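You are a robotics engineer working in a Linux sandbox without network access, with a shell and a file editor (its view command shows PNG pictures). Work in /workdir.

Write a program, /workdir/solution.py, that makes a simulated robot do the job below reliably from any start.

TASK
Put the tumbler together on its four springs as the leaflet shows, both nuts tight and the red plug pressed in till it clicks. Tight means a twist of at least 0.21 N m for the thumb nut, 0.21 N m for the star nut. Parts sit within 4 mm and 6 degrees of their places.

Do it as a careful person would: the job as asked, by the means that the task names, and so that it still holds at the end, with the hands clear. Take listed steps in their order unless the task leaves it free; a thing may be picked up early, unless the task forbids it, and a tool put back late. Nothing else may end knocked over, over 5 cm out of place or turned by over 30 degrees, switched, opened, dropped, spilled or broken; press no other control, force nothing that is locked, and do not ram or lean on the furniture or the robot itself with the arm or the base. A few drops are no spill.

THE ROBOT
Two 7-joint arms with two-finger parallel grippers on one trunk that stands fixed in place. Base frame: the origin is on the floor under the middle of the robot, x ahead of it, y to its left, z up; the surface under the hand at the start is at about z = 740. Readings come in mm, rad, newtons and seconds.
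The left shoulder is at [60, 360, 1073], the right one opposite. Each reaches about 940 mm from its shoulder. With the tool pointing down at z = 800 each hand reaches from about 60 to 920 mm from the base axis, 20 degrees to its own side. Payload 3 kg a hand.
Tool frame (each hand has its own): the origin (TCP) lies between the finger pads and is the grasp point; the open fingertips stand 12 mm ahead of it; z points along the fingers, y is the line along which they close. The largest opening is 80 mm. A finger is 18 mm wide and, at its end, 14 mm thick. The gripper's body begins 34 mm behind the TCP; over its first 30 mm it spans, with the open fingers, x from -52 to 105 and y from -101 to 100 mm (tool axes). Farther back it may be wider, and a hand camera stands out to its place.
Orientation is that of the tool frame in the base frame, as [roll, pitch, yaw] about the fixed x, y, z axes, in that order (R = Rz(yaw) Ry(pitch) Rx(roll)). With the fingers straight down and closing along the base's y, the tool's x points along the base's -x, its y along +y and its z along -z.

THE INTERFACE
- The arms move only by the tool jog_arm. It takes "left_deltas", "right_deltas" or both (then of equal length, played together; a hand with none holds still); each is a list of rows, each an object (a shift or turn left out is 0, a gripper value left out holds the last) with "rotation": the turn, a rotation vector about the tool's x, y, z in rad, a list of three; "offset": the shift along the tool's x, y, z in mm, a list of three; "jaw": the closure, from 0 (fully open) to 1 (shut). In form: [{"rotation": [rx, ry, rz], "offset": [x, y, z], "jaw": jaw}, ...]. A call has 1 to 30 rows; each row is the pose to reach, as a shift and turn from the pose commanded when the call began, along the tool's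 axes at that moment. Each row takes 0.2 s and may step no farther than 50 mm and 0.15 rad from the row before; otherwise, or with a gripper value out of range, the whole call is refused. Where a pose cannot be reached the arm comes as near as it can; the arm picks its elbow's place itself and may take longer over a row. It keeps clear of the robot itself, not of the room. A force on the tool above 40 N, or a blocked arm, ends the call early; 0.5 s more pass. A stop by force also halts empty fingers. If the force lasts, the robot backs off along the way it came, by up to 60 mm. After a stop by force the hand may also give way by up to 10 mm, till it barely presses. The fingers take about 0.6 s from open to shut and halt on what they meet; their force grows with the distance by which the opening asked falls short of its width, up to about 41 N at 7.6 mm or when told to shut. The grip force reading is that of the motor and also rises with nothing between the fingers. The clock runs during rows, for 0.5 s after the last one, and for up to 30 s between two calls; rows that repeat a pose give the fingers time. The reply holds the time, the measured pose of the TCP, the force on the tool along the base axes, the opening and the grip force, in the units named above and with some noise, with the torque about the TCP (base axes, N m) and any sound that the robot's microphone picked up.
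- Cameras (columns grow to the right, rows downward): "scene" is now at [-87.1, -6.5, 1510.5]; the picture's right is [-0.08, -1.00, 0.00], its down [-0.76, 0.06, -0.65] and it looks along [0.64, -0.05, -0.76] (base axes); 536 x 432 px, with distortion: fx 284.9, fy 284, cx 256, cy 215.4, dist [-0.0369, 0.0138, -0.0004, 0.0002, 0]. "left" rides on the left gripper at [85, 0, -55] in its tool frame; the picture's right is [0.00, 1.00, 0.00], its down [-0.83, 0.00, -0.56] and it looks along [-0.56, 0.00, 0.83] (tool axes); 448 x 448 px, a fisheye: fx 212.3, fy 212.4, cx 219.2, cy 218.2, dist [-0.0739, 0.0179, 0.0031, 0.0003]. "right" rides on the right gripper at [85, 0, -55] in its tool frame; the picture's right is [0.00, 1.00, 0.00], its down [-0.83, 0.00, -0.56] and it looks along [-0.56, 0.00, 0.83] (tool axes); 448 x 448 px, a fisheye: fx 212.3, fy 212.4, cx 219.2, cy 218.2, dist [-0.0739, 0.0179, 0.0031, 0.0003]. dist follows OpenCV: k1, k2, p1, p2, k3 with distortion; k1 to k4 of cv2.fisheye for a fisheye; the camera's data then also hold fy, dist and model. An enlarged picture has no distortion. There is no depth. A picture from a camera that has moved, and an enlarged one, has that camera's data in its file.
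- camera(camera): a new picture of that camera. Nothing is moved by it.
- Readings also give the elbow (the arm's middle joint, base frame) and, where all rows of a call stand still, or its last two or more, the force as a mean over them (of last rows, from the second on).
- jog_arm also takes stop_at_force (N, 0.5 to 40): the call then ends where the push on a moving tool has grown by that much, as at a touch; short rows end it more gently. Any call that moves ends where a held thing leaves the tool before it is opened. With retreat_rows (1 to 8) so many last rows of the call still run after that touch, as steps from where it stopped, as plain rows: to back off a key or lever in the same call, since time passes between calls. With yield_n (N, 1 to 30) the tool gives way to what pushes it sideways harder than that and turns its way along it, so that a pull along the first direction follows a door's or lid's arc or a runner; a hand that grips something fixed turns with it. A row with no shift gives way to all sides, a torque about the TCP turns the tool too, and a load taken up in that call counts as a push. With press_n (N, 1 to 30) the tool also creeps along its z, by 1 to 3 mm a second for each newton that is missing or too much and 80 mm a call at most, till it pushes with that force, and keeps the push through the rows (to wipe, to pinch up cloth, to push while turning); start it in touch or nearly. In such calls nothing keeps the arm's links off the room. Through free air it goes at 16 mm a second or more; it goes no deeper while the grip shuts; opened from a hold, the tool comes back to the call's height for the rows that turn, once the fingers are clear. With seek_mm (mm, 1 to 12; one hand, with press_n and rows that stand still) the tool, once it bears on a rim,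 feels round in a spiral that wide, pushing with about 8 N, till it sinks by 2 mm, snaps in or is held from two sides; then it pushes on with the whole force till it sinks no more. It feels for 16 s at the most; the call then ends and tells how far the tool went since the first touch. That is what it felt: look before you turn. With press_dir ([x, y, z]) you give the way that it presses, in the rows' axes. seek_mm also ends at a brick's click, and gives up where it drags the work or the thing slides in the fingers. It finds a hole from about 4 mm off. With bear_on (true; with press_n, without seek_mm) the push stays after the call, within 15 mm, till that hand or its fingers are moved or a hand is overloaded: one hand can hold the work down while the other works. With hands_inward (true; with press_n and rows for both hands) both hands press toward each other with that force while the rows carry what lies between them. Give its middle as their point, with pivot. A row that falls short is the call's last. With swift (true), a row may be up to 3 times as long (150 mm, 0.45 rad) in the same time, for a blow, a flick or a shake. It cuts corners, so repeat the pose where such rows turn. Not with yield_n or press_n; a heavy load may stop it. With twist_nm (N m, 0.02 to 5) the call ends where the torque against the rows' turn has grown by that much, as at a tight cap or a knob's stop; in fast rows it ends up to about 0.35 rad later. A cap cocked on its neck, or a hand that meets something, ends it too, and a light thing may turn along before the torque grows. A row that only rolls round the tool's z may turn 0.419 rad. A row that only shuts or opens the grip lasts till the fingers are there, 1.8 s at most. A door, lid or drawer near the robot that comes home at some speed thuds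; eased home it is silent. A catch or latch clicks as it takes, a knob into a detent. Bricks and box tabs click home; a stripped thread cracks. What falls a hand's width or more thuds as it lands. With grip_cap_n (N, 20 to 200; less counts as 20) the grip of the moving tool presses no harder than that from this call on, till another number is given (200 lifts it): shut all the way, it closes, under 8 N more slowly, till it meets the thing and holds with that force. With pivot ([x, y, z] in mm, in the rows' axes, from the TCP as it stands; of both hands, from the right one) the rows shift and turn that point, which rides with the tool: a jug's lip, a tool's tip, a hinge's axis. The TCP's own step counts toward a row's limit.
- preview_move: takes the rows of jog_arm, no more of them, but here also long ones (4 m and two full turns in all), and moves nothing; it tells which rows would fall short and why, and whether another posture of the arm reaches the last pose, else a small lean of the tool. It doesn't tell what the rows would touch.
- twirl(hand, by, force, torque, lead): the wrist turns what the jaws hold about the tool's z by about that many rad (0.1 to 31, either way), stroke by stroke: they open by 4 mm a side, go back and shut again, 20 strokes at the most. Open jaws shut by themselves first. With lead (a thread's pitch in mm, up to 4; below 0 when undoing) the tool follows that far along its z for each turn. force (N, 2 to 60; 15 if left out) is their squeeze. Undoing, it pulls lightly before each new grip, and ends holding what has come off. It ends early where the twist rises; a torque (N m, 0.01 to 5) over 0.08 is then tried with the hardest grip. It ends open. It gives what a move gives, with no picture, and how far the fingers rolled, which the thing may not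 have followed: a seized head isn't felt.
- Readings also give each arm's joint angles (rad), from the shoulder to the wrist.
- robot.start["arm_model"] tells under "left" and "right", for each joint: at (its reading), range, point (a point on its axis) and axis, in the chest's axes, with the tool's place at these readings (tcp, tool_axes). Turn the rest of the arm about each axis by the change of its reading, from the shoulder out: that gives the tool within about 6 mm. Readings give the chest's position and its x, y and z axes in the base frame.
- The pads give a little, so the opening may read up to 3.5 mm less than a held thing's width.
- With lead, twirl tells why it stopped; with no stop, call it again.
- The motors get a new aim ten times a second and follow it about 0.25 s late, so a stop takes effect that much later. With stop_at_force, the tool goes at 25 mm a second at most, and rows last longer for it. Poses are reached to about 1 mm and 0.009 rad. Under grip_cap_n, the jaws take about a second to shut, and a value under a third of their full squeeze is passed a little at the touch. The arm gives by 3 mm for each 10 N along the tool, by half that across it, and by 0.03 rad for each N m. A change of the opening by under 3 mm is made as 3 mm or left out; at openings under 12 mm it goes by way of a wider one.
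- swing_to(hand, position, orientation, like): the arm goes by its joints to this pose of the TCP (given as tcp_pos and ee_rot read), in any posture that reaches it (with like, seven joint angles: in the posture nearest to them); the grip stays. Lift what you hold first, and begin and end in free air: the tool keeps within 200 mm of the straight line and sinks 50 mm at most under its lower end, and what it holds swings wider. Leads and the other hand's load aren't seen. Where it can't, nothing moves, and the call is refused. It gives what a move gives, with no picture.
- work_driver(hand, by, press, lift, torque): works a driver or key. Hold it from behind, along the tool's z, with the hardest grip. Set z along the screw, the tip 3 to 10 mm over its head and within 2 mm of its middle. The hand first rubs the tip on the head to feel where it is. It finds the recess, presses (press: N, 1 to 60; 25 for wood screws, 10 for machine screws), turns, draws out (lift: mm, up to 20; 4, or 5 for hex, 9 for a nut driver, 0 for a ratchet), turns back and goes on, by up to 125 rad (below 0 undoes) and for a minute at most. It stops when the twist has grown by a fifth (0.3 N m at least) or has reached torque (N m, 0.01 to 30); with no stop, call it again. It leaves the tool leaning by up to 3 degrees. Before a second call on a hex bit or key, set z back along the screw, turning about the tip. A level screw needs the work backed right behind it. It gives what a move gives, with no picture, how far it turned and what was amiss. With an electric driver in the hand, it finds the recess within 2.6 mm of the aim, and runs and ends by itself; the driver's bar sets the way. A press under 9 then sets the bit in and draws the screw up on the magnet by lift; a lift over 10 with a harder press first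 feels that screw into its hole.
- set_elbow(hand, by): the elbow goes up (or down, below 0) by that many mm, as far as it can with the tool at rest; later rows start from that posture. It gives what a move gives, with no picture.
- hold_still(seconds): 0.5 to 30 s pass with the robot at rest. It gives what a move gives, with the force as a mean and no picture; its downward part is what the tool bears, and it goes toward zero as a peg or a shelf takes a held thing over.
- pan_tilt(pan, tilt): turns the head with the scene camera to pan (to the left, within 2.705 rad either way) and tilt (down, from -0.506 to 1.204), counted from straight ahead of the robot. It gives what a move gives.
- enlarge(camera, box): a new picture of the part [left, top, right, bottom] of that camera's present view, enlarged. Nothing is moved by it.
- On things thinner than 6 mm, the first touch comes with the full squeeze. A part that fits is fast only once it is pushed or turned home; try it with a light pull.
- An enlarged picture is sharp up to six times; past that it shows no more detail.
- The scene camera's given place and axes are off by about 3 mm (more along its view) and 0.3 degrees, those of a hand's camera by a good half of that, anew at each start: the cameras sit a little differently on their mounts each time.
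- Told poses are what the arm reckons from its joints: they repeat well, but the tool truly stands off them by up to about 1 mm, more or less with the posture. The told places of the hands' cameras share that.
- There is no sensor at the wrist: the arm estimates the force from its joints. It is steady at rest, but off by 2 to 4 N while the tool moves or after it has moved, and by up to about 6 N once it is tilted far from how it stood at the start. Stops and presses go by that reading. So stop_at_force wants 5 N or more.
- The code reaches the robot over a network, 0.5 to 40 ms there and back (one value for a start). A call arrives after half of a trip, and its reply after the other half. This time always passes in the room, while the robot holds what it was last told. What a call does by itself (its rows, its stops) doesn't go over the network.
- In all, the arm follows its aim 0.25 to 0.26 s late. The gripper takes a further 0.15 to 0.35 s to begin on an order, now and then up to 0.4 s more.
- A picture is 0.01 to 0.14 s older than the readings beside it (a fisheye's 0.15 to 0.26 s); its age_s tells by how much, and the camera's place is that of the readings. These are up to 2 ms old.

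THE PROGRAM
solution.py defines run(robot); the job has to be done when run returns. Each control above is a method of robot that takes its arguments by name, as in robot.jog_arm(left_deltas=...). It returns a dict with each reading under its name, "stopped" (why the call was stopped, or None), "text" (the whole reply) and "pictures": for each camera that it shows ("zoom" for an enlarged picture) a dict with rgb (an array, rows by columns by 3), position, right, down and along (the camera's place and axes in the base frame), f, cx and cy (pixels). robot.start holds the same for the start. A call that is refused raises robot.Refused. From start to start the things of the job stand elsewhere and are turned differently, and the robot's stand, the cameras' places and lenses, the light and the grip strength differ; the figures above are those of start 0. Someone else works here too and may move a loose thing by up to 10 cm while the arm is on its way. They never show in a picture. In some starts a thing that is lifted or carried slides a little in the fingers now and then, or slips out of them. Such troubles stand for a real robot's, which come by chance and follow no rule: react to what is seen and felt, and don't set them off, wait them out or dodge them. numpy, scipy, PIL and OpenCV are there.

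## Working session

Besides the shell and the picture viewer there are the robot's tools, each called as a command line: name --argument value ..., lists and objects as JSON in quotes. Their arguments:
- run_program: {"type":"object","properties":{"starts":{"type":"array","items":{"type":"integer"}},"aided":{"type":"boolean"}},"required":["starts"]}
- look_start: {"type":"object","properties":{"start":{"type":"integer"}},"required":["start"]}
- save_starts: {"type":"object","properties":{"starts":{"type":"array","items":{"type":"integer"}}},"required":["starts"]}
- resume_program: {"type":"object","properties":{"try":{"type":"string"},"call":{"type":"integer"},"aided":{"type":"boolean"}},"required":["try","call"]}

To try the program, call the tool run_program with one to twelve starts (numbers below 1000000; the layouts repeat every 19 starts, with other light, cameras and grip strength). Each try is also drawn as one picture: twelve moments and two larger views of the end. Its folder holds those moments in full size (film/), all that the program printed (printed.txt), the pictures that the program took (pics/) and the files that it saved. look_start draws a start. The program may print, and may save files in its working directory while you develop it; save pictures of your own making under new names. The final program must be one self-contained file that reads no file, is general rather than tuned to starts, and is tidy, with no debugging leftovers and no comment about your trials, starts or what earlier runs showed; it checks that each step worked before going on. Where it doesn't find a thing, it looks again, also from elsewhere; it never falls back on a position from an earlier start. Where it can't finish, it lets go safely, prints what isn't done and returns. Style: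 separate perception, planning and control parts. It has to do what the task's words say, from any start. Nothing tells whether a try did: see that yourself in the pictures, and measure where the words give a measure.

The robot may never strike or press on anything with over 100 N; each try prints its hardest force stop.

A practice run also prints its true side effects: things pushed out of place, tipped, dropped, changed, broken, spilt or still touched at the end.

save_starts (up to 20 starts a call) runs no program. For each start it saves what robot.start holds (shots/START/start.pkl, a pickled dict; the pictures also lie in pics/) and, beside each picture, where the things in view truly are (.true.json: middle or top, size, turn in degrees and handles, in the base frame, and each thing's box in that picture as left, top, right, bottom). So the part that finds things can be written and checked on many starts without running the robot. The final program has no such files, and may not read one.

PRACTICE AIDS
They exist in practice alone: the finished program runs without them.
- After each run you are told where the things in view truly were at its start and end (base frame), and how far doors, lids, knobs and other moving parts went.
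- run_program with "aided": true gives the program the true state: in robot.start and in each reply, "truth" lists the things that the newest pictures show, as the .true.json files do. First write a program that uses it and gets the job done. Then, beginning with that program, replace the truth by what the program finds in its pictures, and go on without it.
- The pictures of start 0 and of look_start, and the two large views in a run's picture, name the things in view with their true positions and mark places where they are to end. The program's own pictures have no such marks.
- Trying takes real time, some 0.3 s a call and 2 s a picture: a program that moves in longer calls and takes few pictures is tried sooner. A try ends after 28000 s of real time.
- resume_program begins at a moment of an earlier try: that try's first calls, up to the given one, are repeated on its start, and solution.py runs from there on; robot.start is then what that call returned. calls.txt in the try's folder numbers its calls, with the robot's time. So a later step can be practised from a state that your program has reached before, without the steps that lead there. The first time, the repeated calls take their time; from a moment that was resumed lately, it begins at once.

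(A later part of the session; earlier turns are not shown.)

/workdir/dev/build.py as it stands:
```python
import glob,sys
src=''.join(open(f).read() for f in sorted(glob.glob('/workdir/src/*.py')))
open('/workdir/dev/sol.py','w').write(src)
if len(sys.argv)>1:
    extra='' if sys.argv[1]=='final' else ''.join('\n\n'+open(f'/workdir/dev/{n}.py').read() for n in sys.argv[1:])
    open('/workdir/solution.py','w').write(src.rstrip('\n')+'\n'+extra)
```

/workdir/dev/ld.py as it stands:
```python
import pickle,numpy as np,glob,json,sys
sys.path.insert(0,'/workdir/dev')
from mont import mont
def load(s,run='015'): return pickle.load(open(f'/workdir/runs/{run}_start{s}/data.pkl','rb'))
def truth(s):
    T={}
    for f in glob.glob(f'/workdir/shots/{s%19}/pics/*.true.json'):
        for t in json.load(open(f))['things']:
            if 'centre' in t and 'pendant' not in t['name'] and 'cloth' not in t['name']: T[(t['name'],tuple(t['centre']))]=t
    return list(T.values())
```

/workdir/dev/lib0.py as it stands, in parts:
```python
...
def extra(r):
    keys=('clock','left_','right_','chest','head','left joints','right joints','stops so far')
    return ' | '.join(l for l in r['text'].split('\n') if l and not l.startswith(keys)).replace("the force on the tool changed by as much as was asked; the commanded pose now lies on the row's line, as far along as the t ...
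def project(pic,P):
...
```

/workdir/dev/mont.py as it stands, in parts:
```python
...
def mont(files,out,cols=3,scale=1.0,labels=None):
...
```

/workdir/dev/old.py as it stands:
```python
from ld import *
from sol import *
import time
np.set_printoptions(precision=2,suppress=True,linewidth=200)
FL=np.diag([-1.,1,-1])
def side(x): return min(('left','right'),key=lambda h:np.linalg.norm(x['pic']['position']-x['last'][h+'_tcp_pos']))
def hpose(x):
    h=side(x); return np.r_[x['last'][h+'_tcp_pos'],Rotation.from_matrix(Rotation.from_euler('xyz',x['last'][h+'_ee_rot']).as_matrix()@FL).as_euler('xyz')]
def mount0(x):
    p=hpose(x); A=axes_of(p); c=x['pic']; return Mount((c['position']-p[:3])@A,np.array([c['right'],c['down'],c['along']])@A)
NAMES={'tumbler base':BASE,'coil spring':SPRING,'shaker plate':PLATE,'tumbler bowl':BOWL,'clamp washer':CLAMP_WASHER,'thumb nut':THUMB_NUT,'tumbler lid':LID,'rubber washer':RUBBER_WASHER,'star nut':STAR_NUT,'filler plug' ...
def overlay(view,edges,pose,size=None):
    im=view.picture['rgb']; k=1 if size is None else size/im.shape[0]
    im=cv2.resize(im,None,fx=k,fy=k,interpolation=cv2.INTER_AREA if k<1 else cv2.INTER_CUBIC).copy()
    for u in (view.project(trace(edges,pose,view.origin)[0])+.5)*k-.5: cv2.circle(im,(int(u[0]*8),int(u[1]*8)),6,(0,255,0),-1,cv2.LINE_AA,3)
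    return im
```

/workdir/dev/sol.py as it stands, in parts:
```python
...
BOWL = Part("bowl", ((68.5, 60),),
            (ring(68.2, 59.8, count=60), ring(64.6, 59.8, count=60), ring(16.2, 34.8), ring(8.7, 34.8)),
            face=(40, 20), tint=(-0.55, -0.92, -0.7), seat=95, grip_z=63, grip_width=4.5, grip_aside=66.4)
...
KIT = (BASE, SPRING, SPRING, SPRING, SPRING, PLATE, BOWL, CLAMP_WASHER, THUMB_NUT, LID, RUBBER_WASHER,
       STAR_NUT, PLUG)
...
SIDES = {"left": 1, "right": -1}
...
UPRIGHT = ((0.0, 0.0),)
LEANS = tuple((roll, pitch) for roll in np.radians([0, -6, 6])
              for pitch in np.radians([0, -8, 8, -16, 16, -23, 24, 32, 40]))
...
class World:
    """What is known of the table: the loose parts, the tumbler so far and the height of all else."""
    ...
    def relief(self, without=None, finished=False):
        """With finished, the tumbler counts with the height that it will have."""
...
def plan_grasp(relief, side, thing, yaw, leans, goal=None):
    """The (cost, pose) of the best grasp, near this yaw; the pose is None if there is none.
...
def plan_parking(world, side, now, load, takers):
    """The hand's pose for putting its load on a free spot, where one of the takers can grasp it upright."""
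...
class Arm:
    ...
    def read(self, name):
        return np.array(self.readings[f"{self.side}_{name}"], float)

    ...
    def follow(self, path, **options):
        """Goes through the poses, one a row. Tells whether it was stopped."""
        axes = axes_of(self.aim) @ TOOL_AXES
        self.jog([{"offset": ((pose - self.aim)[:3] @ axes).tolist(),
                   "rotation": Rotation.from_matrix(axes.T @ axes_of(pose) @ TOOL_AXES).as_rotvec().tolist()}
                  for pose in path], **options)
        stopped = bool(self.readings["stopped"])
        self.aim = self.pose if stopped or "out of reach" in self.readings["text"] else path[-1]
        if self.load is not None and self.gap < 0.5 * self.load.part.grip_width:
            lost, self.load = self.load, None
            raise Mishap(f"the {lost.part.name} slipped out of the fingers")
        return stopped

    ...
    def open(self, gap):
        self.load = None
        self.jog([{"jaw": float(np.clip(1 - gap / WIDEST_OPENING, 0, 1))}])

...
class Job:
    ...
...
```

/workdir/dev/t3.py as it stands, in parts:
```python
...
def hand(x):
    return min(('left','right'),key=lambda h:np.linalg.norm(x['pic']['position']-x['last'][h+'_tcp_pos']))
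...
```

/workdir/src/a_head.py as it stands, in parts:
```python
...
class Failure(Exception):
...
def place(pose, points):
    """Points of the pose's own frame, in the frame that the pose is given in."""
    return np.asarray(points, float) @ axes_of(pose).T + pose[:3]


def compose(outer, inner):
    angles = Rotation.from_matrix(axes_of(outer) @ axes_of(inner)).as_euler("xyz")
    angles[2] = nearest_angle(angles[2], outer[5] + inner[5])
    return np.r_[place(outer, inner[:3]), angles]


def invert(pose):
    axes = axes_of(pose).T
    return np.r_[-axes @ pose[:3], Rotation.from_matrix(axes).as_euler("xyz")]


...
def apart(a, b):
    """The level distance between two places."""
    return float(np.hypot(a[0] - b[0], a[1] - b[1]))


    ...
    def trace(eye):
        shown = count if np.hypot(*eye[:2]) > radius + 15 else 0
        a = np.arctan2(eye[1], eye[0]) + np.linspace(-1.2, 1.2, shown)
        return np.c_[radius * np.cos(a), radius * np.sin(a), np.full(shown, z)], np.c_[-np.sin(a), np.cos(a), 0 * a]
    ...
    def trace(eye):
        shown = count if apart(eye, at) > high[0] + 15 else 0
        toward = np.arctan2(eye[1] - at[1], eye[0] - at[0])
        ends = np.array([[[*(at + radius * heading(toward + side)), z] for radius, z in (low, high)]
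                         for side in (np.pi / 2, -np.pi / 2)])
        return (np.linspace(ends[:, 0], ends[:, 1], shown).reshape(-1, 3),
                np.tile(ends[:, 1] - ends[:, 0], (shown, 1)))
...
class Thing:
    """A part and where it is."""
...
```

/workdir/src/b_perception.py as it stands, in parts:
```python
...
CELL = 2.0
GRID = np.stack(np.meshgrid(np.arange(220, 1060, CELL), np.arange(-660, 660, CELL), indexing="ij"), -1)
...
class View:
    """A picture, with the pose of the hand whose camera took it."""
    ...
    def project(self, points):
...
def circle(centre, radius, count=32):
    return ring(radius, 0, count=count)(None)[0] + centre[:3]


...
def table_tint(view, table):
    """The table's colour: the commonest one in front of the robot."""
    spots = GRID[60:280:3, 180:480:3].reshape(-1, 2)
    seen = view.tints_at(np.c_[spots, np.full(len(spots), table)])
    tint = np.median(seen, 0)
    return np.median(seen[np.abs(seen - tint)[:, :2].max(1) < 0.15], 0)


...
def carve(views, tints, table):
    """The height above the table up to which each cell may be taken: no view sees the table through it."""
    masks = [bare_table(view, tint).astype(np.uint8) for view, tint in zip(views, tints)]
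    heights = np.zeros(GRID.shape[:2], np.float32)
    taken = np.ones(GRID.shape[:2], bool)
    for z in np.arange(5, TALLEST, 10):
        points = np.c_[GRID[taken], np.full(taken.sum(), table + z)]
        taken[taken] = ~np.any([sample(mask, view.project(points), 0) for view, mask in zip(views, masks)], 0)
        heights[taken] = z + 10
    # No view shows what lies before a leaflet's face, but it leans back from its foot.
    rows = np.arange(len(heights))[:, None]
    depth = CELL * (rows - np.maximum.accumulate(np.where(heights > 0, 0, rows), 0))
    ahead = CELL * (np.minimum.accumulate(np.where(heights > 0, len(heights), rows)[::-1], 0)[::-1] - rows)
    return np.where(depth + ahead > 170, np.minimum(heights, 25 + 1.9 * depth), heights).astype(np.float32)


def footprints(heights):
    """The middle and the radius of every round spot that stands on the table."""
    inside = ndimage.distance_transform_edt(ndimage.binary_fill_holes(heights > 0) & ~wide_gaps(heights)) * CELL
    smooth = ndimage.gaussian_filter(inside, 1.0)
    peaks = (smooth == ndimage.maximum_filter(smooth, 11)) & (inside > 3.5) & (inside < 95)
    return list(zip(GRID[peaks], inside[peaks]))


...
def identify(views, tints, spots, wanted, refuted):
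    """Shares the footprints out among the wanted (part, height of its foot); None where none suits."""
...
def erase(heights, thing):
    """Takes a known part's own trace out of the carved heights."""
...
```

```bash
            if arm.load is not None:
                self.put_aside(arm)

    # Looking

    def survey(self, shift=(0, 0)):
        """Maps the table from four places and finds the parts that are still loose."""
        world, views = self.world, []
        for arm in self.arms:
            arm.go(at_height(arm.aim, max(arm.aim[2], world.table + 330)))
            arm.open(WIDEST_OPENING)
        for arm in self.arms:
            sign = SIDES[arm.side]
            for x, yaw in ((480, 0), (730, -sign * np.pi)):
                self.send(arm, pose_at(x + shift[0], 190 * sign - 40 + shift[1], world.table + 330, yaw=yaw))
                views.append(arm.look_round())
            arm.table_tint = table_tint(views[-2], world.table)
        tints = [table_tint(view, world.table) for view in views]
        self.survey_views = views, tints
        heights = carve(views, tints, world.table)
        spots = footprints(heights)
        cover = [thing for thing in [Thing(BASE, pose_at()), *world.fitted] if thing.part.radius > 40][-1]
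        wanted = [(cover.part, world.table + cover.pose[2])] + [(part, world.table) for part in self.to_do]
        tumbler, *loose = identify(views, tints, spots, wanted, self.refuted)
        if tumbler is not None and world.base is None:
            world.base = tumbler.pose
        elif tumbler is not None and apart(tumbler.pose, world.base) > 4:
            world.base[:2] = tumbler.pose[:2]
        if world.base is None:
            raise Mishap("the base is not to be seen")
        world.loose = [thing for thing in loose if thing is not None]
        for thing in [Thing(BASE, world.base), *world.loose]:
            erase(heights, thing)
        world.clutter = heights

    def look_down_on(self, arm, centre, radius):
        """A view from straight above, in which a round part shows without bias."""
        self.send(arm, plan_view(self.world.relief(), arm.side, arm.aim, centre, max(115, 1.9 * radius), arm.hull,
                                 arm.mount))
        return arm.look_at(centre, radius)

    def measure_base(self):
        """Finds the table's height by touch, calibrates both cameras on the pegs and reads the label."""
        world = self.world
        nearest, farther = sorted(self.arms, key=lambda arm: stretch(arm.side, pose_at(*world.base[:3])))
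        top = world.table + BASE.bulk[0][1]
        view = self.look_down_on(nearest, raised(world.base, BASE.height), 90)
        world.base, score = locate([view], BASE, world.base, 15)
        if score < PLAIN:
            world.base = None
            raise Mishap("the base is not where it was seen")
        nearest.squeeze(20)
        self.send(nearest, pose_at(*world.base[:2], top + 45, yaw=nearest.aim[5]))
        touch = nearest.lower(top, step=1.5) - 12
        nearest.go(at_height(nearest.aim, top + 45))
        if touch < top - 10:
            raise Mishap("the base is not under the hand")
        world.table = world.base[2] = touch - BASE.bulk[0][1]
        for arm in (nearest, farther):
            self.calibrate(arm)
        self.survey()
        world.base[5] = filler_side(*self.survey_views, world.base)

    def calibrate(self, arm):
        world, views = self.world, []
        arm.open(WIDEST_OPENING)
        wrist_angles = np.linspace(WRIST_RANGE[0] + 0.45, WRIST_RANGE[1] - 0.45, 4)
        for height, angles in ((205, wrist_angles[::-1]), (115, wrist_angles)):
            for angle in angles:
                pose = pose_at(*world.base[:2], world.table + height, yaw=yaw_with(arm.side, world.base, angle))
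                pose[:2] -= max(0, stretch(arm.side, pose) - 690) * heading(bearing(arm.side, pose))
                self.send(arm, pose)
                views.append(arm.look_at(raised(world.base, PEG_TOP), 62))
        solved = calibrate(views, world.base)
        if solved is None:
            world.base = None
            raise Mishap(f"the {arm.side} camera does not see the pegs")
        arm.mount, world.base = solved

    # Picking up and putting aside

    def seen(self, part):
        things = [thing for thing in self.world.loose if thing.part is part]
        if not things:
            raise Mishap(f"the {part.name} is not to be seen")
        return things

    def best_grasp(self, arms, thing, leans, finished=False):
        """The (cost, pose, arm) of the best grasp with one of the arms."""
        relief = self.world.relief(without=thing, finished=finished)
        goal = self.world.base if thing.part is LID and leans == UPRIGHT else None
        return min(((*plan_grasp(relief, arm.side, thing, arm.aim[5], leans, goal), arm) for arm in arms),
                   key=lambda grasp: grasp[0])

    def bring_near(self, part):
        """Moves such of these parts as no hand could take upright once the tumbler has grown."""
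        late = KIT.index(part) > KIT.index(BOWL)
        for thing in self.seen(part):
            if self.best_grasp(self.fitters(), thing, UPRIGHT, finished=late)[0] > (5.5 if late else 1e9):
                self.shift(thing)

    def shift(self, thing):
        _, grasp, arm = self.best_grasp(self.arms, thing, LEANS)
        if grasp is None:
            raise Mishap(f"no hand can get at the {thing.part.name}")
        self.pick(arm, thing, LEANS)
        return self.put_aside(arm)

    def fetch(self, part):
        """Takes the part with an arm that can fit it, and gives that arm."""
        thing = min(self.seen(part), key=lambda thing: apart(thing.pose, self.world.base))
        _, grasp, arm = self.best_grasp(self.fitters(), thing, UPRIGHT)
        if grasp is None:
            thing = self.shift(thing)
            _, grasp, arm = self.best_grasp(self.fitters(), thing, UPRIGHT)
        self.pick(arm, thing, UPRIGHT)
        return arm

    def pick(self, arm, thing, leans):
        part = thing.part
        arm.open(opening_for(part))
        view = self.look_down_on(arm, raised(thing.pose, part.bulk[0][1]), part.radius + 18)
        thing.pose, score = locate([view], part, thing.pose, 10)
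        if score < PLAIN:
            raise Mishap(f"the {part.name} is not where it was seen")
        grasp = self.best_grasp([arm], thing, leans)[1]
        if grasp is None:
            raise Mishap(f"the {arm.side} hand cannot get at the {part.name}")
        self.send(arm, raised(grasp, HOVER))
        view = arm.look_at(raised(thing.pose, part.bulk[0][1]), part.radius + 18)
        again, score = locate([view], part, thing.pose, 10)
        if score < PLAIN or apart(again, thing.pose) > 4:
            raise Mishap(f"the {part.name} has been moved")
        if tint_error(view, part, again, arm.table_tint) > 1.6:
            self.refuted.append(thing)
            raise Mishap(f"what looked like the {part.name} has another colour")
        if arm.lower(grasp[2] + 14, step=5, force=8) < grasp[2] + 17:
            arm.settle(raised(grasp, 4))
            arm.lower(grasp[2], force=8)
        blocked = arm.pose[2] > grasp[2] + 2
        if not blocked:
            arm.squeeze(part.squeeze)
        if blocked or not -4.5 < arm.gap - part.grip_width < 2.5:
            arm.open(opening_for(part))
            arm.go(raised(grasp, HOVER))
            raise Mishap(f"the fingers missed the {part.name}")
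        self.world.loose.remove(thing)
        arm.load = Thing(part, compose(invert(arm.pose), thing.pose))
        arm.load.pose[1] = compose(invert(grasp), thing.pose)[1]     # the jaws have centred it
        arm.first_sight = self.sight_load(arm, arm.load.pose)
        arm.go(raised(arm.aim, 25))

    def sight_load(self, arm, guess):
        """The pose of the load in the hand's frame, as the hand's camera sees it."""
        part = arm.load.part
        view = arm.look_at(compose(arm.pose, raised(arm.load.pose, part.bulk[0][1])), part.radius + 12)
        return fit([View(view.picture, pose_at(), arm.mount)], part.edges, guess, pose_at(3, 0, 3, pitch=0.1))[0]

    def check_load(self, arm):
        """Allows for a slide of the load in the fingers."""
        sight = self.sight_load(arm, arm.first_sight)
        slide = sight - arm.first_sight

    def put_aside(self, arm):
        load = arm.load
        goal = plan_parking(self.world, arm.side, arm.aim, load, [fitter.side for fitter in self.fitters()])
        self.send(arm, raised(goal, 25))
        self.check_load(arm)
        arm.lower(goal[2] - 1)
        thing = Thing(load.part, pose_at(*place(arm.pose, load.pose[:3])[:2], self.world.table,
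                                         yaw=arm.pose[5] + load.pose[5]))
        self.let_go(arm)
        self.world.loose.append(thing)
        return thing

    def let_go(self, arm):
        arm.open(max(arm.gap + 12, 24) if arm.load is not None else arm.gap)
        arm.go(raised(arm.aim, HOVER))

    # Fitting

    def fit_next(self):
        part = self.to_do[0]
        steps = {SPRING: self.fit_spring, PLATE: self.fit_plate, THUMB_NUT: self.fit_nut, STAR_NUT: self.fit_nut,
                 PLUG: self.fit_plug}
        arm = self.fetch(part)
        seat = steps.get(part, self.fit_on_rod)(arm)
        self.confirm(arm, Thing(part, seat))
        self.world.fitted.append(Thing(part, compose(invert(self.world.base), seat)))
        self.to_do.pop(0)

    def confirm(self, arm, thing):
        """Checks by a slanting view, in which a wrong height shows too, that the part sits in its place."""
        part = thing.part
        view = arm.look_at(raised(thing.pose, part.bulk[0][1]), part.radius + 15)
        pose, score = locate([view], part, thing.pose, 6)
        if score < PLAIN - 0.1 or apart(pose, thing.pose) > 4:
            raise Mishap(f"the {part.name} does not sit in its place")

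    def aim_at(self, arm, edges, pose, z, name):
        """The true pose of a peg, rod or hole whose rim is z above the given pose."""
        view = self.look_down_on(arm, raised(pose, z), 20)
        pose, score = fit([view], edges, pose, pose_at(6, 6), coarse=0.5)
        if score < PLAIN:
            raise Mishap(f"the {name} is not where it was")
        return pose

    def insert(self, arm, seat, meets, ends, play=2.0, across=None):
        """Lowers the load over its seat, from where its foot meets the rim to where it ends."""
        self.check_load(arm)
        hand = plan_mounting(arm.side, arm.aim, arm.load, seat, across)
        above_foot = hand[2] - seat[2]
        self.send(arm, at_height(hand, max(arm.aim[2], meets + above_foot + 25)))
        for shift in SEARCH:
            arm.settle(at_height(hand + pose_at(*shift), meets + above_foot + 4))
            if arm.lower(ends + above_foot - 1) < ends + above_foot + play:
                return
            arm.go(at_height(arm.aim, meets + above_foot + 14))
            self.check_load(arm)
            hand = plan_mounting(arm.side, arm.aim, arm.load, seat, across)
            above_foot = hand[2] - seat[2]
        raise Mishap(f"the {arm.load.part.name} does not go on")

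    def fit_spring(self, arm):
        world = self.world
        peg = compose(world.base, pose_at(*PEGS[len(world.fitted)]))
        seat = raised(self.aim_at(arm, PEG_EDGES, peg, PEG_TOP, "peg"), SPRING.seat)
        self.insert(arm, seat, world.table + PEG_TOP, seat[2])
        self.let_go(arm)
        return seat

    def fit_plate(self, arm):
        world = self.world
        self.find_plate_pegs(arm)
        short = -40 * heading(arm.aim[5])
        view = self.look_down_on(arm, world.base + pose_at(*short, SPRING.seat), 110)
        base, score = fit([view], BASE.edges[:1], world.base, pose_at(6, 6))
        if score < PLAIN - 0.1 or apart(base, world.base) > 2:
            raise Mishap("the base is not where it was")
        seat = raised(world.base, PLATE.seat)
        self.insert(arm, seat, world.table + SPRING.seat + SPRING.height, seat[2])
        self.let_go(arm)
        return seat

    def find_plate_pegs(self, arm):
        """The pegs are under the plate, so the other hand looks at it from below."""
        world, watcher, sign = self.world, self.other(arm), SIDES[arm.side]
        shown = pose_at(540, 60 * sign, world.table + 340, yaw=-sign * np.pi / 2)
        self.send(arm, shown)
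        watcher.open(WIDEST_OPENING)
        spot = pose_at(540, -74 * sign, world.table + 190, pitch=np.radians(-50), yaw=sign * np.pi / 2)
        spot[2] += world.relief().lift_needed(watcher.side, spot[None], watcher.hull)[0]
        aside = spot - pose_at(y=170 * sign)
        watcher.travel(world.relief(), aside)
        watcher.travel(world.relief(), spot)
        turns = []
        for turn in (0.0, 0.35, 0.7):
            arm.go(shown + pose_at(yaw=sign * turn))
            plate = compose(arm.pose, arm.load.pose)
            view = watcher.look_at(plate, 70)
            plate = fit([view], PLATE_UNDERSIDE[:1], plate, pose_at(4, 4, 4))[0]
            plate = fit([view], PLATE_UNDERSIDE[1:], plate, pose_at(yaw=np.pi / 4))[0]
            turns.append(nearest_angle(plate[5] - arm.pose[5], turns[0] if turns else 0.0, np.pi / 2))
        watcher.travel(world.relief(), aside)
        self.park(watcher)
        if np.median(np.abs(turns - np.median(turns))) > 0.025:
            raise Mishap("the plate's pegs cannot be made out")
        arm.load.pose[5] = np.median(turns)

    def over_rod(self, arm):
        """Finds the rod. Gives the load's seat and the height of the rod's tip."""
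        world = self.world
        plate = self.aim_at(arm, ROD_EDGES, raised(world.base, PLATE.seat), ROD_TOP, "rod")
        return at_height(plate, world.table + arm.load.part.seat), plate[2] + ROD_TOP

    def fit_on_rod(self, arm):
        """Lowers the part as far as the palm clears the rod; it slides the rest of the way."""
        seat, tip = self.over_rod(arm)
        part = arm.load.part
        lowest = max(seat[2], tip - 31.5 + arm.load.pose[2])
        self.insert(arm, seat, tip - (25 if part is BOWL else 0) * 0, lowest)
        self.let_go(arm)
        return seat

    def fit_nut(self, arm):
        seat, tip = self.over_rod(arm)
        nut = arm.load.part
        self.insert(arm, seat, tip, seat[2] + 4, play=5)
        arm.open(nut.grip_width + 10)
        arm.go(at_height(arm.aim, seat[2] + WRENCH_HEIGHT[nut]))
        turned = 0.0
        while turned < 2 * np.pi * (NUT_TURNS + 4):
            rolled, resisted = arm.twirl(np.clip(2 * np.pi * (NUT_TURNS + 0.3) - turned, 4, 20), 0.25)
            turned += max(rolled, 1.0)
            if (resisted or turned > 2 * np.pi * NUT_TURNS) and self.tighten(arm, nut, seat):
                arm.go(raised(arm.aim, HOVER))
                return seat
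        arm.go(raised(arm.aim, HOVER))
        raise Failure(f"the {nut.name} does not get tight")

    def tighten(self, arm, nut, seat):
        """Turns in small steps with the hardest grip, and tells whether the twist reached TIGHT.

        Each move leaves another error in the twist's reading, so readings are averaged.
        """
        def nudge():
            arm.follow([arm.aim - pose_at(yaw=0.02)] * 2)
            return arm.read("torque")[2], arm.read("force")[2]

        arm.open(nut.grip_width + 14)
        arm.go(pose_at(*seat[:2], seat[2] + WRENCH_HEIGHT[nut], yaw=arm.aim[5] if wrist_allows(
            arm.side, arm.aim - pose_at(yaw=1.2)) else arm.aim[5] + 1.3))
        idle = np.mean([nudge() for _ in range(8)], 0)
        arm.squeeze(200)
        felt, tight = [], False
        while not tight and len(felt) < 40:
            felt.append(nudge() - idle)
            twist, lift = np.mean(felt[-5:], 0)[0], np.mean(felt[-2:], 0)[1]
            tight = len(felt) >= 4 and (twist > TIGHT or twist > 0.7 * TIGHT and lift > 3)
        arm.follow([arm.aim + pose_at(yaw=0.04)] * 2)
        arm.open(nut.grip_width + 14)
        return tight

    def fit_plug(self, arm):
        world = self.world
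        lid = world.on_base(next(thing for thing in world.fitted if thing.part is LID)).pose
        hole = self.aim_at(arm, FILLER_EDGES, compose(lid, pose_at(*FILLER)), 9.5, "filler hole")
        seat = at_height(hole, world.table + PLUG.seat)
        self.insert(arm, seat, seat[2] + 6, seat[2] + 1, across=lid[5])
        touch, idle = arm.aim, arm.read("force")[2]
        clicked = "snap" in str(arm.readings.get("heard"))
        while not clicked and arm.read("force")[2] - idle < 32 and touch[2] - arm.aim[2] < 16:
            stopped = arm.follow([raised(arm.aim, -1.2)] * 2)
            clicked = any(sound in str(arm.readings.get("heard")) for sound in ("snap", "click"))
            if stopped:
                break
        arm.move(touch, step=4)
        if not clicked:
            arm.go(raised(touch, 40))
            raise Mishap("the plug does not click")
        self.let_go(arm)
        return seat

    def finish(self):
        """Puts down what the hands still hold and takes them clear."""
        try:
            self.empty_hands()
            for arm in self.arms:
                self.park(arm)
        except (Failure, Mishap) as trouble:
            print(f"The hands could not be cleared: {trouble}.")


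def run(robot):
    job = Job(robot)
    try:
        job.run()
    except (Failure, robot.Refused) as trouble:
        print(f"Stopped: {trouble}. Not fitted: {', '.join(part.name for part in job.to_do)}.")
    else:
        print("The tumbler is put together.")
    job.finish()
E
python - <<'E'
s=open('/workdir/src/a_head.py').read()
s=s.replace('''class Failure(Exception):
    """A step that cannot be done."""
''','''class Mishap(Exception):
    """A step went wrong in a way that a fresh look may mend."""


class Failure(Exception):
    """The job cannot be finished."""
''')
open('/workdir/src/a_head.py','w').write(s)
E
python dev/build.py; python -c "
import sys; sys.path.insert(0,'dev'); import sol"; python - <<'E'
import pickle
d=pickle.load(open('/workdir/runs/015_start1/data.pkl','rb')); print(d[0]['truth'][:3]); print(d[0]['last']['text'])
E
```

```text
[{'name': 'tumbler base', 'centre': [629.0, -15.0, 776.0], 'size': [140.0, 140.0, 73.0], 'yaw': 5.0, 'tilt': 0, 'foot_top_z': [740.0, 813.0]}, {'name': 'coil spring', 'centre': [701.0, -129.0, 755.0], 'size': [20.0, 20.0, 30.0], 'yaw': -19.0, 'tilt': 0, 'foot_top_z': [740.0, 770.0]}, {'name': 'coil spring', 'centre': [753.0, -59.0, 755.0], 'size': [20.0, 20.0, 30.0], 'yaw': -151.0, 'tilt': 0, 'foot_top_z': [740.0, 770.0]}]
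clock: 3.4
left_tcp_pos: [479.9, 175.1, 1070.2]
left_ee_rot: [3.14, -0.002, 3.14]
left_force: [-1.1, -0.1, 1.8]
left_mean force: [-1.08, -0.19, 1.83]
left_torque: [0.04, -0.19, 0.0]
left_finger_gap: 80.0
left_grip_force: 0.0
left_joint angles: [0.298, -0.264, 0.11, 2.361, 0.033, 1.045, 0.387]
left_elbow: [54.1, 352.1, 1399.1]
right_tcp_pos: [479.6, -205.0, 1069.8]
right_ee_rot: [3.141, 0.0, 3.142]
right_force: [0.5, -1.0, -0.3]
right_mean force: [0.59, -1.01, -0.28]
right_torque: [0.18, -0.02, 0.07]
right_finger_gap: 80.0
right_grip_force: 0.0
right_joint angles: [0.134, -0.304, 0.208, 2.396, 0.072, 1.045, 0.297]
right_elbow: [40.1, -345.0, 1399.0]
chest position: [0.1, 0.2, 1073.0]
chest axes: [[1.0, 0.0, 0.0], [0.0, 1.0, 0.0], [0.0, 0.0, 1.0]]
head pan, tilt: [-0.031, 0.826]
```

```bash
cd /workdir; ls runs/015_start1; ls runs/015_start1/pics | head -12; head -8 runs/015_start1/calls.txt | cut -c1-200; df -h . | tail -1; du -sh runs; cat runs/015_start1/pics/$(ls runs/015_start1/pics | grep zoom | grep json | head -1)
```

```text
calls.txt
data.pkl
film
film.png
pics
printed.txt
solution.py
000_left.json
000_left.png
000_right.json
000_right.png
000_scene.json
000_scene.png
004_left.json
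004_left.png
005_zoom.json
005_zoom.png
006_zoom.json
006_zoom.png
1 0.9 s jog_arm
2 2.4 s jog_arm
3 3.4 s hold_still
4 3.4 s camera
5 3.4 s enlarge
6 3.4 s enlarge
7 3.5 s camera
8 3.5 s enlarge
/dev/vda        252G  2.0G   80G   3% /
396M	runs
{"position": [395.1, 175.3, 1125.7], "right": [0.0028, 1.0, 0.0015], "down": [0.8274, -0.0032, 0.5615], "along": [0.5615, -0.0004, -0.8274], "f": 256.3, "cx": 290.9, "cy": 425.5, "age_s": 0.239}
```

```bash
cd /workdir; cat > dev/debug.py <<'E'
# ======================= development only =======================
import pickle, sys, time, traceback
np.set_printoptions(precision=2, suppress=True, linewidth=220)
STOP_AFTER = 99
NAMES = {'tumbler base': 'base', 'coil spring': 'spring', 'shaker plate': 'plate', 'tumbler bowl': 'bowl', 'tumbler lid': 'lid', 'filler plug': 'plug'}
class Dbg:
    n = 0; truth = []; recs = []; log = None; t0 = time.time(); tiles = []; job = None; last = None; surveys = []
def L(*a):
    print(f'#{Dbg.n}', *a, file=Dbg.log, flush=True)
def caller(skip=('fit', 'locate', 'fit_', 'call', 'jog', 'follow', 'move', 'go', 'travel', 'rest', 'w', '<listcomp>', 'locate_')):
    f = sys._getframe(2); out = []
    while f and len(out) < 3:
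        if f.f_code.co_name not in skip: out.append(f.f_code.co_name)
        f = f.f_back
    return out
class Proxy:
    def __init__(s, robot): s.robot = robot; s.start = robot.start; s.Refused = robot.Refused
    def __getattr__(s, name):
        def call(**k):
            r = getattr(s.robot, name)(**k); Dbg.n += 1
            if 'truth' in r and name in ('camera', 'enlarge'):
                Dbg.truth = [dict(t, name=NAMES.get(t['name'], t['name'])) for t in r['truth'] if 'centre' in t]
            if name in ('jog_arm', 'twirl'):
                h = k.get('hand') or ('left' if 'left_deltas' in k else 'right'); Dbg.last = r
                keys = ('clock', 'left_', 'right_', 'chest', 'head', 'left joints', 'right joints', 'stops so far')
                ex = ' | '.join(l for l in r['text'].split('\n') if l and not l.startswith(keys)).replace("the force on the tool changed by as much as was asked; the commanded pose now lies on the row's line, as far along as the tool got", "TOUCH")
                L('  .', '<'.join(caller()), h[0], f"t={r['clock']:.0f}", r[h + '_tcp_pos'], np.array(r[h + '_ee_rot']), 'q7', r[h + '_joint angles'][6], 'F', r[h + '_force'], 'Tz', r[h + '_torque'][2], 'gap', r[h + '_finger_gap'], ex)
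                if 'out of reach' in ex or 'short' in ex: L('SHORT', ex[:200])
            return r
        return call
def ename(edges):
    for k, v in globals().items():
        if isinstance(v, Part) and any(e in v.edges for e in edges): return k
        if k.endswith(('_EDGES', '_UNDERSIDE')) and any(e in v for e in edges): return k
def overlay(view, edges, pose, text, size=300):
    im = view.picture['rgb']; k = size / im.shape[0]
    im = cv2.resize(im, None, fx=k, fy=k, interpolation=cv2.INTER_AREA).copy()
    for u in (view.project(trace(edges, pose, view.origin)[0]) + .5) * k - .5:
        if abs(u).max() < 1e4: cv2.circle(im, (int(u[0] * 8), int(u[1] * 8)), 5, (0, 255, 0), -1, cv2.LINE_AA, 3)
    cv2.putText(im, text, (2, 12), 0, .42, (255, 255, 0), 1, cv2.LINE_AA)
    return im[:size, :size]
_fit = fit
def fit(views, edges, guess, span, *a, **k):
    pose, score = _fit(views, edges, guess, span, *a, **k)
    v = views[0]; c = caller()
    if v.picture.get('model') != 'fisheye' and c[0] != 'calibrate':
        n = ename(edges); part = globals()[n]; tr = ''
        if isinstance(part, Part):
            w = pose if v.hand.any() else compose(next(a for a in Dbg.job.arms if a.load).pose, pose)
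            T = [t for t in Dbg.truth if t['name'] == part.name]
            if T:
                t = min(T, key=lambda t: apart(t['centre'], w)); mid = place(w, [0, 0, part.height / 2])
                tr = f"err {mid - t['centre']} yaw {np.degrees(w[5]):.0f}/{t['yaw']:.0f} tilt {t['tilt']}"
        L('FIT', n, '<'.join(c), pose, 'd', pose - guess, f's={score:.2f}', tr)
        Dbg.recs.append(dict(n=Dbg.n, name=n, by=c, pic=v.picture, hand=v.hand, mount=(v.mount.origin, v.mount.axes), guess=np.array(guess), span=span, pose=pose.copy(), score=score, truth=Dbg.truth))
        tile = overlay(v, edges, pose, f'{Dbg.n} {n} {c[0]} {score:.2f}')
        if Dbg.tiles and Dbg.tiles[-1][0] == Dbg.n: Dbg.tiles.pop()
        Dbg.tiles.append((Dbg.n, tile))
    return pose, score
def wrap(cls, name, after=None):
    f = getattr(cls, name)
    def w(self, *a, **k):
        L('>>', name, *[x.name if isinstance(x, Part) else x.side if isinstance(x, Arm) else (x.part.name, x.pose) if isinstance(x, Thing) else '' for x in a], f'real {time.time() - Dbg.t0:.0f}')
        try: r = f(self, *a, **k)
        except Mishap as m: L('MISHAP', name, m); raise
        if after: after(self, r, *a)
        return r
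    setattr(cls, name, w)
def after_survey(job, r, *a):
    w = job.world; L('base', w.base, 'table', w.table, [(t.part.name, *np.round(t.pose[:2]).astype(int).tolist()) for t in w.loose])
    Dbg.surveys.append(dict(views=[(v.picture, v.hand, v.mount.origin, v.mount.axes) for v in job.survey_views[0]], table=w.table, base=w.base.copy(), clutter=w.clutter, loose=[(t.part.name, t.pose.copy()) for t in w.loose], n=Dbg.n))
class Enough(Exception): pass
def after_fit(job, r):
    L('STATE', ' '.join(f"{t['name']}:{t['centre']}/{t['yaw']:.0f}/{t['tilt']}" for t in Dbg.truth if t['centre'][2] > 775 and apart(t['centre'], job.world.base) < 70))
    if len(job.world.fitted) >= STOP_AFTER: raise Enough
wrap(Job, 'survey', after_survey); wrap(Job, 'fit_next', after_fit)
wrap(Job, 'calibrate', lambda job, r, arm: L('mount', arm.mount.origin, 'base', job.world.base, 'table', job.world.table))
for _n in ('pick', 'put_aside', 'insert', 'tighten', 'shift', 'measure_base'): wrap(Job, _n)
_init = Job.__init__
def _i(self, robot): _init(self, robot); Dbg.job = self
Job.__init__ = _i
_run = run
def run(robot):
    Dbg.log = open('log.txt', 'w'); Dbg.t0 = time.time()
    try: _run(Proxy(robot))
    except Enough: print('enough')
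    except Exception: L(traceback.format_exc()); print(traceback.format_exc()[-700:])
    print(f'calls {Dbg.n} real {time.time() - Dbg.t0:.0f} fitted {len(Dbg.job.world.fitted)}')
    pickle.dump(dict(recs=Dbg.recs, surveys=Dbg.surveys), open('dbg.pkl', 'wb'))
    T = [t for _, t in Dbg.tiles]
    for i in range(0, len(T), 24):
        t = T[i:i + 24]; t += [np.zeros_like(t[0])] * (-len(t) % 6)
        cv2.imwrite(f'fits{i // 24}.jpg', np.vstack([np.hstack(t[j:j + 6]) for j in range(0, len(t), 6)])[..., ::-1], [1, 92])
E
cat > dev/offline.py <<'E'
# planning dry run on old survey data
from old import *
M=pickle.load(open('/tmp/M.pkl','rb'))
for s in (1,7,9,10,15):
    D=load(s); V=[View(x['pic'],hpose(x),M[s,side(x)]) for x in D if x['tag'] in('A','B')]
    tn=[table_tint(v,740) for v in V]; H=carve(V,tn,740); t=time.time()
    th=identify(V,tn,footprints(H),[(p,740) for p in KIT],[]); print(s,time.time()-t)
    for x in th: erase(H,x)
    w=World(740); w.clutter=H; w.base=th[0].pose; w.loose=th[1:]
    for x in w.loose:
        t=time.time(); late=KIT.index(x.part)>KIT.index(BOWL); r=w.relief(x,late)
        g=min([(*plan_grasp(r,sd,x,0,UPRIGHT),sd) for sd in SIDES],key=lambda g:g[0]); print('  ',x.part.name,x.pose[:2],round(g[0],1),g[1],g[2],round(time.time()-t,2))
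        if g[0]>5.5:
            r=w.relief(x); g=min([(*plan_grasp(r,sd,x,0,LEANS),sd) for sd in SIDES],key=lambda g:g[0]); print('      lean',g,round(time.time()-t,2))
            if g[1] is not None: print('      park',plan_parking(w,g[2],g[1],Thing(x.part,compose(invert(g[1]),x.pose)),list(SIDES)),round(time.time()-t,2))
E
python dev/offline.py | sed 's/np.float64//g'
```

```text
1 7.373026132583618
   spring [ 723.86 -298.87] inf None left 0.05
      lean ((5.8038208432982445), array([ 723.86, -298.87,  763.41,    0.  ,    0.56,    0.61]), 'right') 0.44
      park [540.   140.   763.41   0.     0.56   3.23] 0.74
   spring [753.65   9.18] inf None left 0.05
      lean (inf, None, 'left') 0.38
   spring [ 703.08 -126.22] inf None left 0.05
      lean ((7.1313912012159975), array([ 703.08, -126.22,  764.81,    0.  ,    0.42,    0.  ]), 'right') 0.45
      park [500.   100.   764.81   0.     0.42  -0.17] 0.67
   spring [751.25 -60.43] inf None left 0.05
      lean (inf, None, 'left') 0.36
   plate [710.48 164.65] 3.1 [710.48 164.65 840.     0.     0.     0.  ] left 0.04
   bowl [390.18  44.39] 2.2 [378.65 109.78 803.     0.     0.     0.17] left 0.07
   clamp washer [ 599.07 -141.48] inf None left 0.06
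      lean ((4.530921468517333), array([ 599.07, -141.48,  755.82,    0.  ,    0.42,   -2.44]), 'left') 0.58
      park [540.   140.   755.82   0.     0.42  -3.14] 0.72
   thumb nut [ 723.58 -188.04] inf None left 0.05
      lean ((7.224714597579572), array([ 723.58, -188.04,  755.82,    0.  ,    0.42,   -0.09]), 'right') 0.45
      park [540.   140.   755.82   0.     0.42  -0.61] 0.67
   lid [ 450.79 -210.79] 3.3 [ 450.79 -210.79  762.5     0.      0.     -0.7 ] left 0.06
   rubber washer [ 895.1  -276.68] inf None left 0.04
      lean (inf, None, 'left') 0.14
   star nut [ 631.33 -246.85] inf None left 0.06
      lean ((4.843164294411045), array([ 631.33, -246.85,  755.82,    0.  ,    0.42,   -3.75]), 'left') 0.42
      park [540.   140.   755.82   0.     0.42  -3.13] 0.6
   plug [364.79 -79.04] 5.3 [364.79 -79.04 760.     0.     0.     1.31] right 0.06
7 8.093332290649414
   spring [733.34  98.07] 4.2 [733.34  98.07 769.     0.     0.    -0.35] left 0.05
   spring [392.69  81.38] 2.3 [392.69  81.38 769.     0.     0.     0.  ] left 0.05
   spring [ 764.   -173.51] inf None left 0.04
      lean ((7.155894482017051), array([ 764.  , -173.51,  766.21,    0.1 ,    0.28,    0.17]), 'right') 0.41
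      park [400.   160.   766.21   0.1    0.28   0.17] 0.9
   spring [671.63  85.47] 4.4 [671.63  85.47 769.     0.     0.    -2.88] left 0.05
   plate [716.23 284.77] 3.1 [716.23 284.77 840.     0.     0.     0.  ] left 0.04
   bowl [518.48 284.36] 2.4 [471.52 331.31 803.     0.     0.     0.79] left 0.06
   clamp washer [ 558.71 -186.61] inf None left 0.06
      lean ((3.819705304444467), array([ 558.71, -186.61,  754.34,    0.  ,   -0.14,   -1.66]), 'left') 0.54
      park [ 580.   -100.    754.34    0.     -0.14   -2.01] 0.65
   thumb nut [694.21  30.5 ] inf None left 0.06
      lean ((4.009902693570355), array([694.21,  30.5 , 756.6 ,   0.  ,   0.14,  -3.67]), 'left') 0.49
      park [ 580.   -100.    756.6    -0.      0.14   -3.67] 0.6
   lid [ 435.46 -101.  ] 2.9 [ 435.46 -101.    762.5     0.      0.      0.  ] left 0.06
   rubber washer [653.94 -83.15] inf None left 0.06
      lean ((3.469436975125819), array([653.94, -83.15, 753.7 ,   0.  ,   0.  ,   0.79]), 'left') 0.63
      park [400.   180.   753.7    0.     0.     0.26] 0.99
   star nut [727.5 -87.7] inf None left 0.05
      lean ((3.984198751146137), array([727.5 , -87.7 , 757.21,   0.  ,  -0.28,   0.  ]), 'left') 0.37
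      park [ 580.   -100.    757.21    0.     -0.28    0.84] 0.51
   plug [655.88 -30.04] inf None left 0.06
      lean ((4.13509710906406), array([655.88, -30.04, 757.21,   0.  ,   0.28,  -0.96]), 'left') 0.52
      park [ 580.   -100.    757.21    0.      0.28   -0.96] 0.64
9 8.296461343765259
   spring [ 489.62 -130.86] 3.4 [ 489.62 -130.86  769.      0.      0.      0.26] right 0.05
   spring [707.92 -18.82] 4.6 [707.92 -18.82 769.     0.     0.    -2.44] left 0.05
   spring [ 709.37 -269.2 ] inf None left 0.04
      lean ((5.060354983250041), array([ 709.37, -269.2 ,  764.81,   -0.1 ,    0.42,    0.7 ]), 'right') 0.44
      park [ 420.   -140.    764.81   -0.1     0.42    0.87] 0.85
   spring [720.58 -76.89] 6.2 [720.58 -76.89 769.     0.     0.    -0.61] right 0.05
      lean ((4.870217985704062), array([720.58, -76.89, 766.21,   0.  ,   0.28,  -0.09]), 'right') 0.41
      park [420.   -60.   766.21  -0.     0.28  -0.09] 0.57
   plate [707.46 102.57] 3.2 [707.46 102.57 840.     0.     0.     0.  ] left 0.04
   bowl [478.94 130.43] 2.4 [450.88 190.61 803.     0.     0.     0.44] left 0.07
   clamp washer [ 744.59 -215.88] inf None left 0.05
      lean ((6.256694504569692), array([ 744.59, -215.88,  759.91,    0.1 ,    0.56,    2.79]), 'right') 0.31
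      park [ 400.   -120.    759.91    0.1     0.56    2.79] 0.6
   thumb nut [ 614.46 -255.42] inf None left 0.05
      lean ((4.138071406910231), array([ 614.46, -255.42,  756.15,    0.  ,    0.56,    2.18]), 'right') 0.47
      park [ 400.   -120.    756.15   -0.      0.56    2.18] 0.75
   lid [ 373.67 -256.63] 3.2 [ 373.67 -256.63  762.5     0.      0.      0.  ] left 0.06
   rubber washer [ 553.04 -243.36] inf None left 0.06
      lean ((4.30178949342763), array([ 553.04, -243.36,  754.34,    0.  ,    0.14,   -4.19]), 'left') 0.46
      park [ 420.   -120.    754.34    0.      0.14   -3.84] 0.66
   star nut [ 801.11 -418.48] inf None left 0.05
      lean (inf, None, 'left') 0.29
   plug [ 758.21 -358.88] inf None left 0.05
      lean ((6.116115531551157), array([ 758.21, -358.88,  759.27,    0.1 ,    0.42,    1.05]), 'right') 0.32
      park [ 420.   -120.    759.27    0.1     0.42    2.44] 0.65
10 6.315330505371094
   spring [ 575.41 -295.08] inf None left 0.04
      lean ((4.523483588327195), array([ 575.41, -295.08,  762.02,    0.  ,    0.7 ,    0.96]), 'right') 0.45Traceback (most recent call last):
  File "/workdir/dev/offline.py", line 15, in <module>
    if g[1] is not None: print('      park',plan_parking(w,g[2],g[1],Thing(x.part,compose(invert(g[1]),x.pose)),list(SIDES)),round(time.time()-t,2))
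                                            ~~~~~~~~~~~~^^^^^^^^^^^^^^^^^^^^^^^^^^^^^^^^^^^^^^^^^^^^^^^^^^^^^^^^^^^^^^^^^^^^
  File "/workdir/dev/sol.py", line 692, in plan_parking
    raise Failure(f"there is no free spot for the {load.part.name}")
sol.Failure: there is no free spot for the spring
```

```bash
cd /workdir; python - <<'E'
s=open('src/b_perception.py').read()
a=s.index("    # No view shows what lies before");b=s.index('def footprints')
s=s[:a]+'''    return trimmed(heights)


def trimmed(heights):
    """Carving leaves a peak over every wide thing: a mat in front is low, a leaflet behind leans back."""
    rows = np.arange(len(heights))[:, None]
    before = CELL * (rows - np.maximum.accumulate(np.where(heights > 0, 0, rows), 0))
    behind = CELL * (np.minimum.accumulate(np.where(heights > 0, len(heights), rows)[::-1], 0)[::-1] - rows)
    limit = np.where(GRID[..., 0] + behind < 780, 40, 8 + 1.9 * before)
    return np.where(before + behind > 170, np.minimum(heights, limit), heights).astype(np.float32)


'''+s[b:]
open('src/b_perception.py','w').write(s)
s=open('dev/debug.py').read()
s=s.replace("for _n in ('pick', 'put_aside', 'insert', 'tighten', 'shift', 'measure_base'): wrap(Job, _n)","""for _n in ('pick', 'put_aside', 'insert', 'tighten', 'shift'): wrap(Job, _n)
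def after_base(job, r):
    L('BASE', job.world.base, np.degrees(job.world.base[5]), [(t['centre'], t['yaw']) for t in Dbg.truth if t['name'] == 'base'])
    if STOP_AFTER == 0: raise Enough
wrap(Job, 'measure_base', after_base)""").replace('STOP_AFTER = 99','STOP_AFTER = 0')
open('dev/debug.py','w').write(s)
E
python dev/build.py debug; cat > /tmp/t.py <<'E'
import sys; sys.path.insert(0,'dev')
from old import *
M=pickle.load(open('/tmp/M.pkl','rb')); s=1; D=load(s); out=[]
for x in D:
    if x['tag'] in ('A',):
        v=View(x['pic'],hpose(x),M[s,side(x)]); im=cv2.resize(x['pic']['rgb'],None,fx=3,fy=3,interpolation=cv2.INTER_CUBIC)
        for lean,c in ((25,(255,0,0)),(30,(0,255,0)),(35,(0,0,255))):
            for y in (-240,190):
                z=np.arange(0,266,15.); P=np.c_[815+z*np.tan(np.radians(lean)),z*0+y,740+z]
                for u in (v.project(P)+.5)*3-.5: cv2.circle(im,(int(u[0]),int(u[1])),2,c,-1)
        out.append(im[700:1150,100:1244])
mont(out,'pics/a.png',1,1.2)
E
python /tmp/t.py
```

```text
(no output)
```

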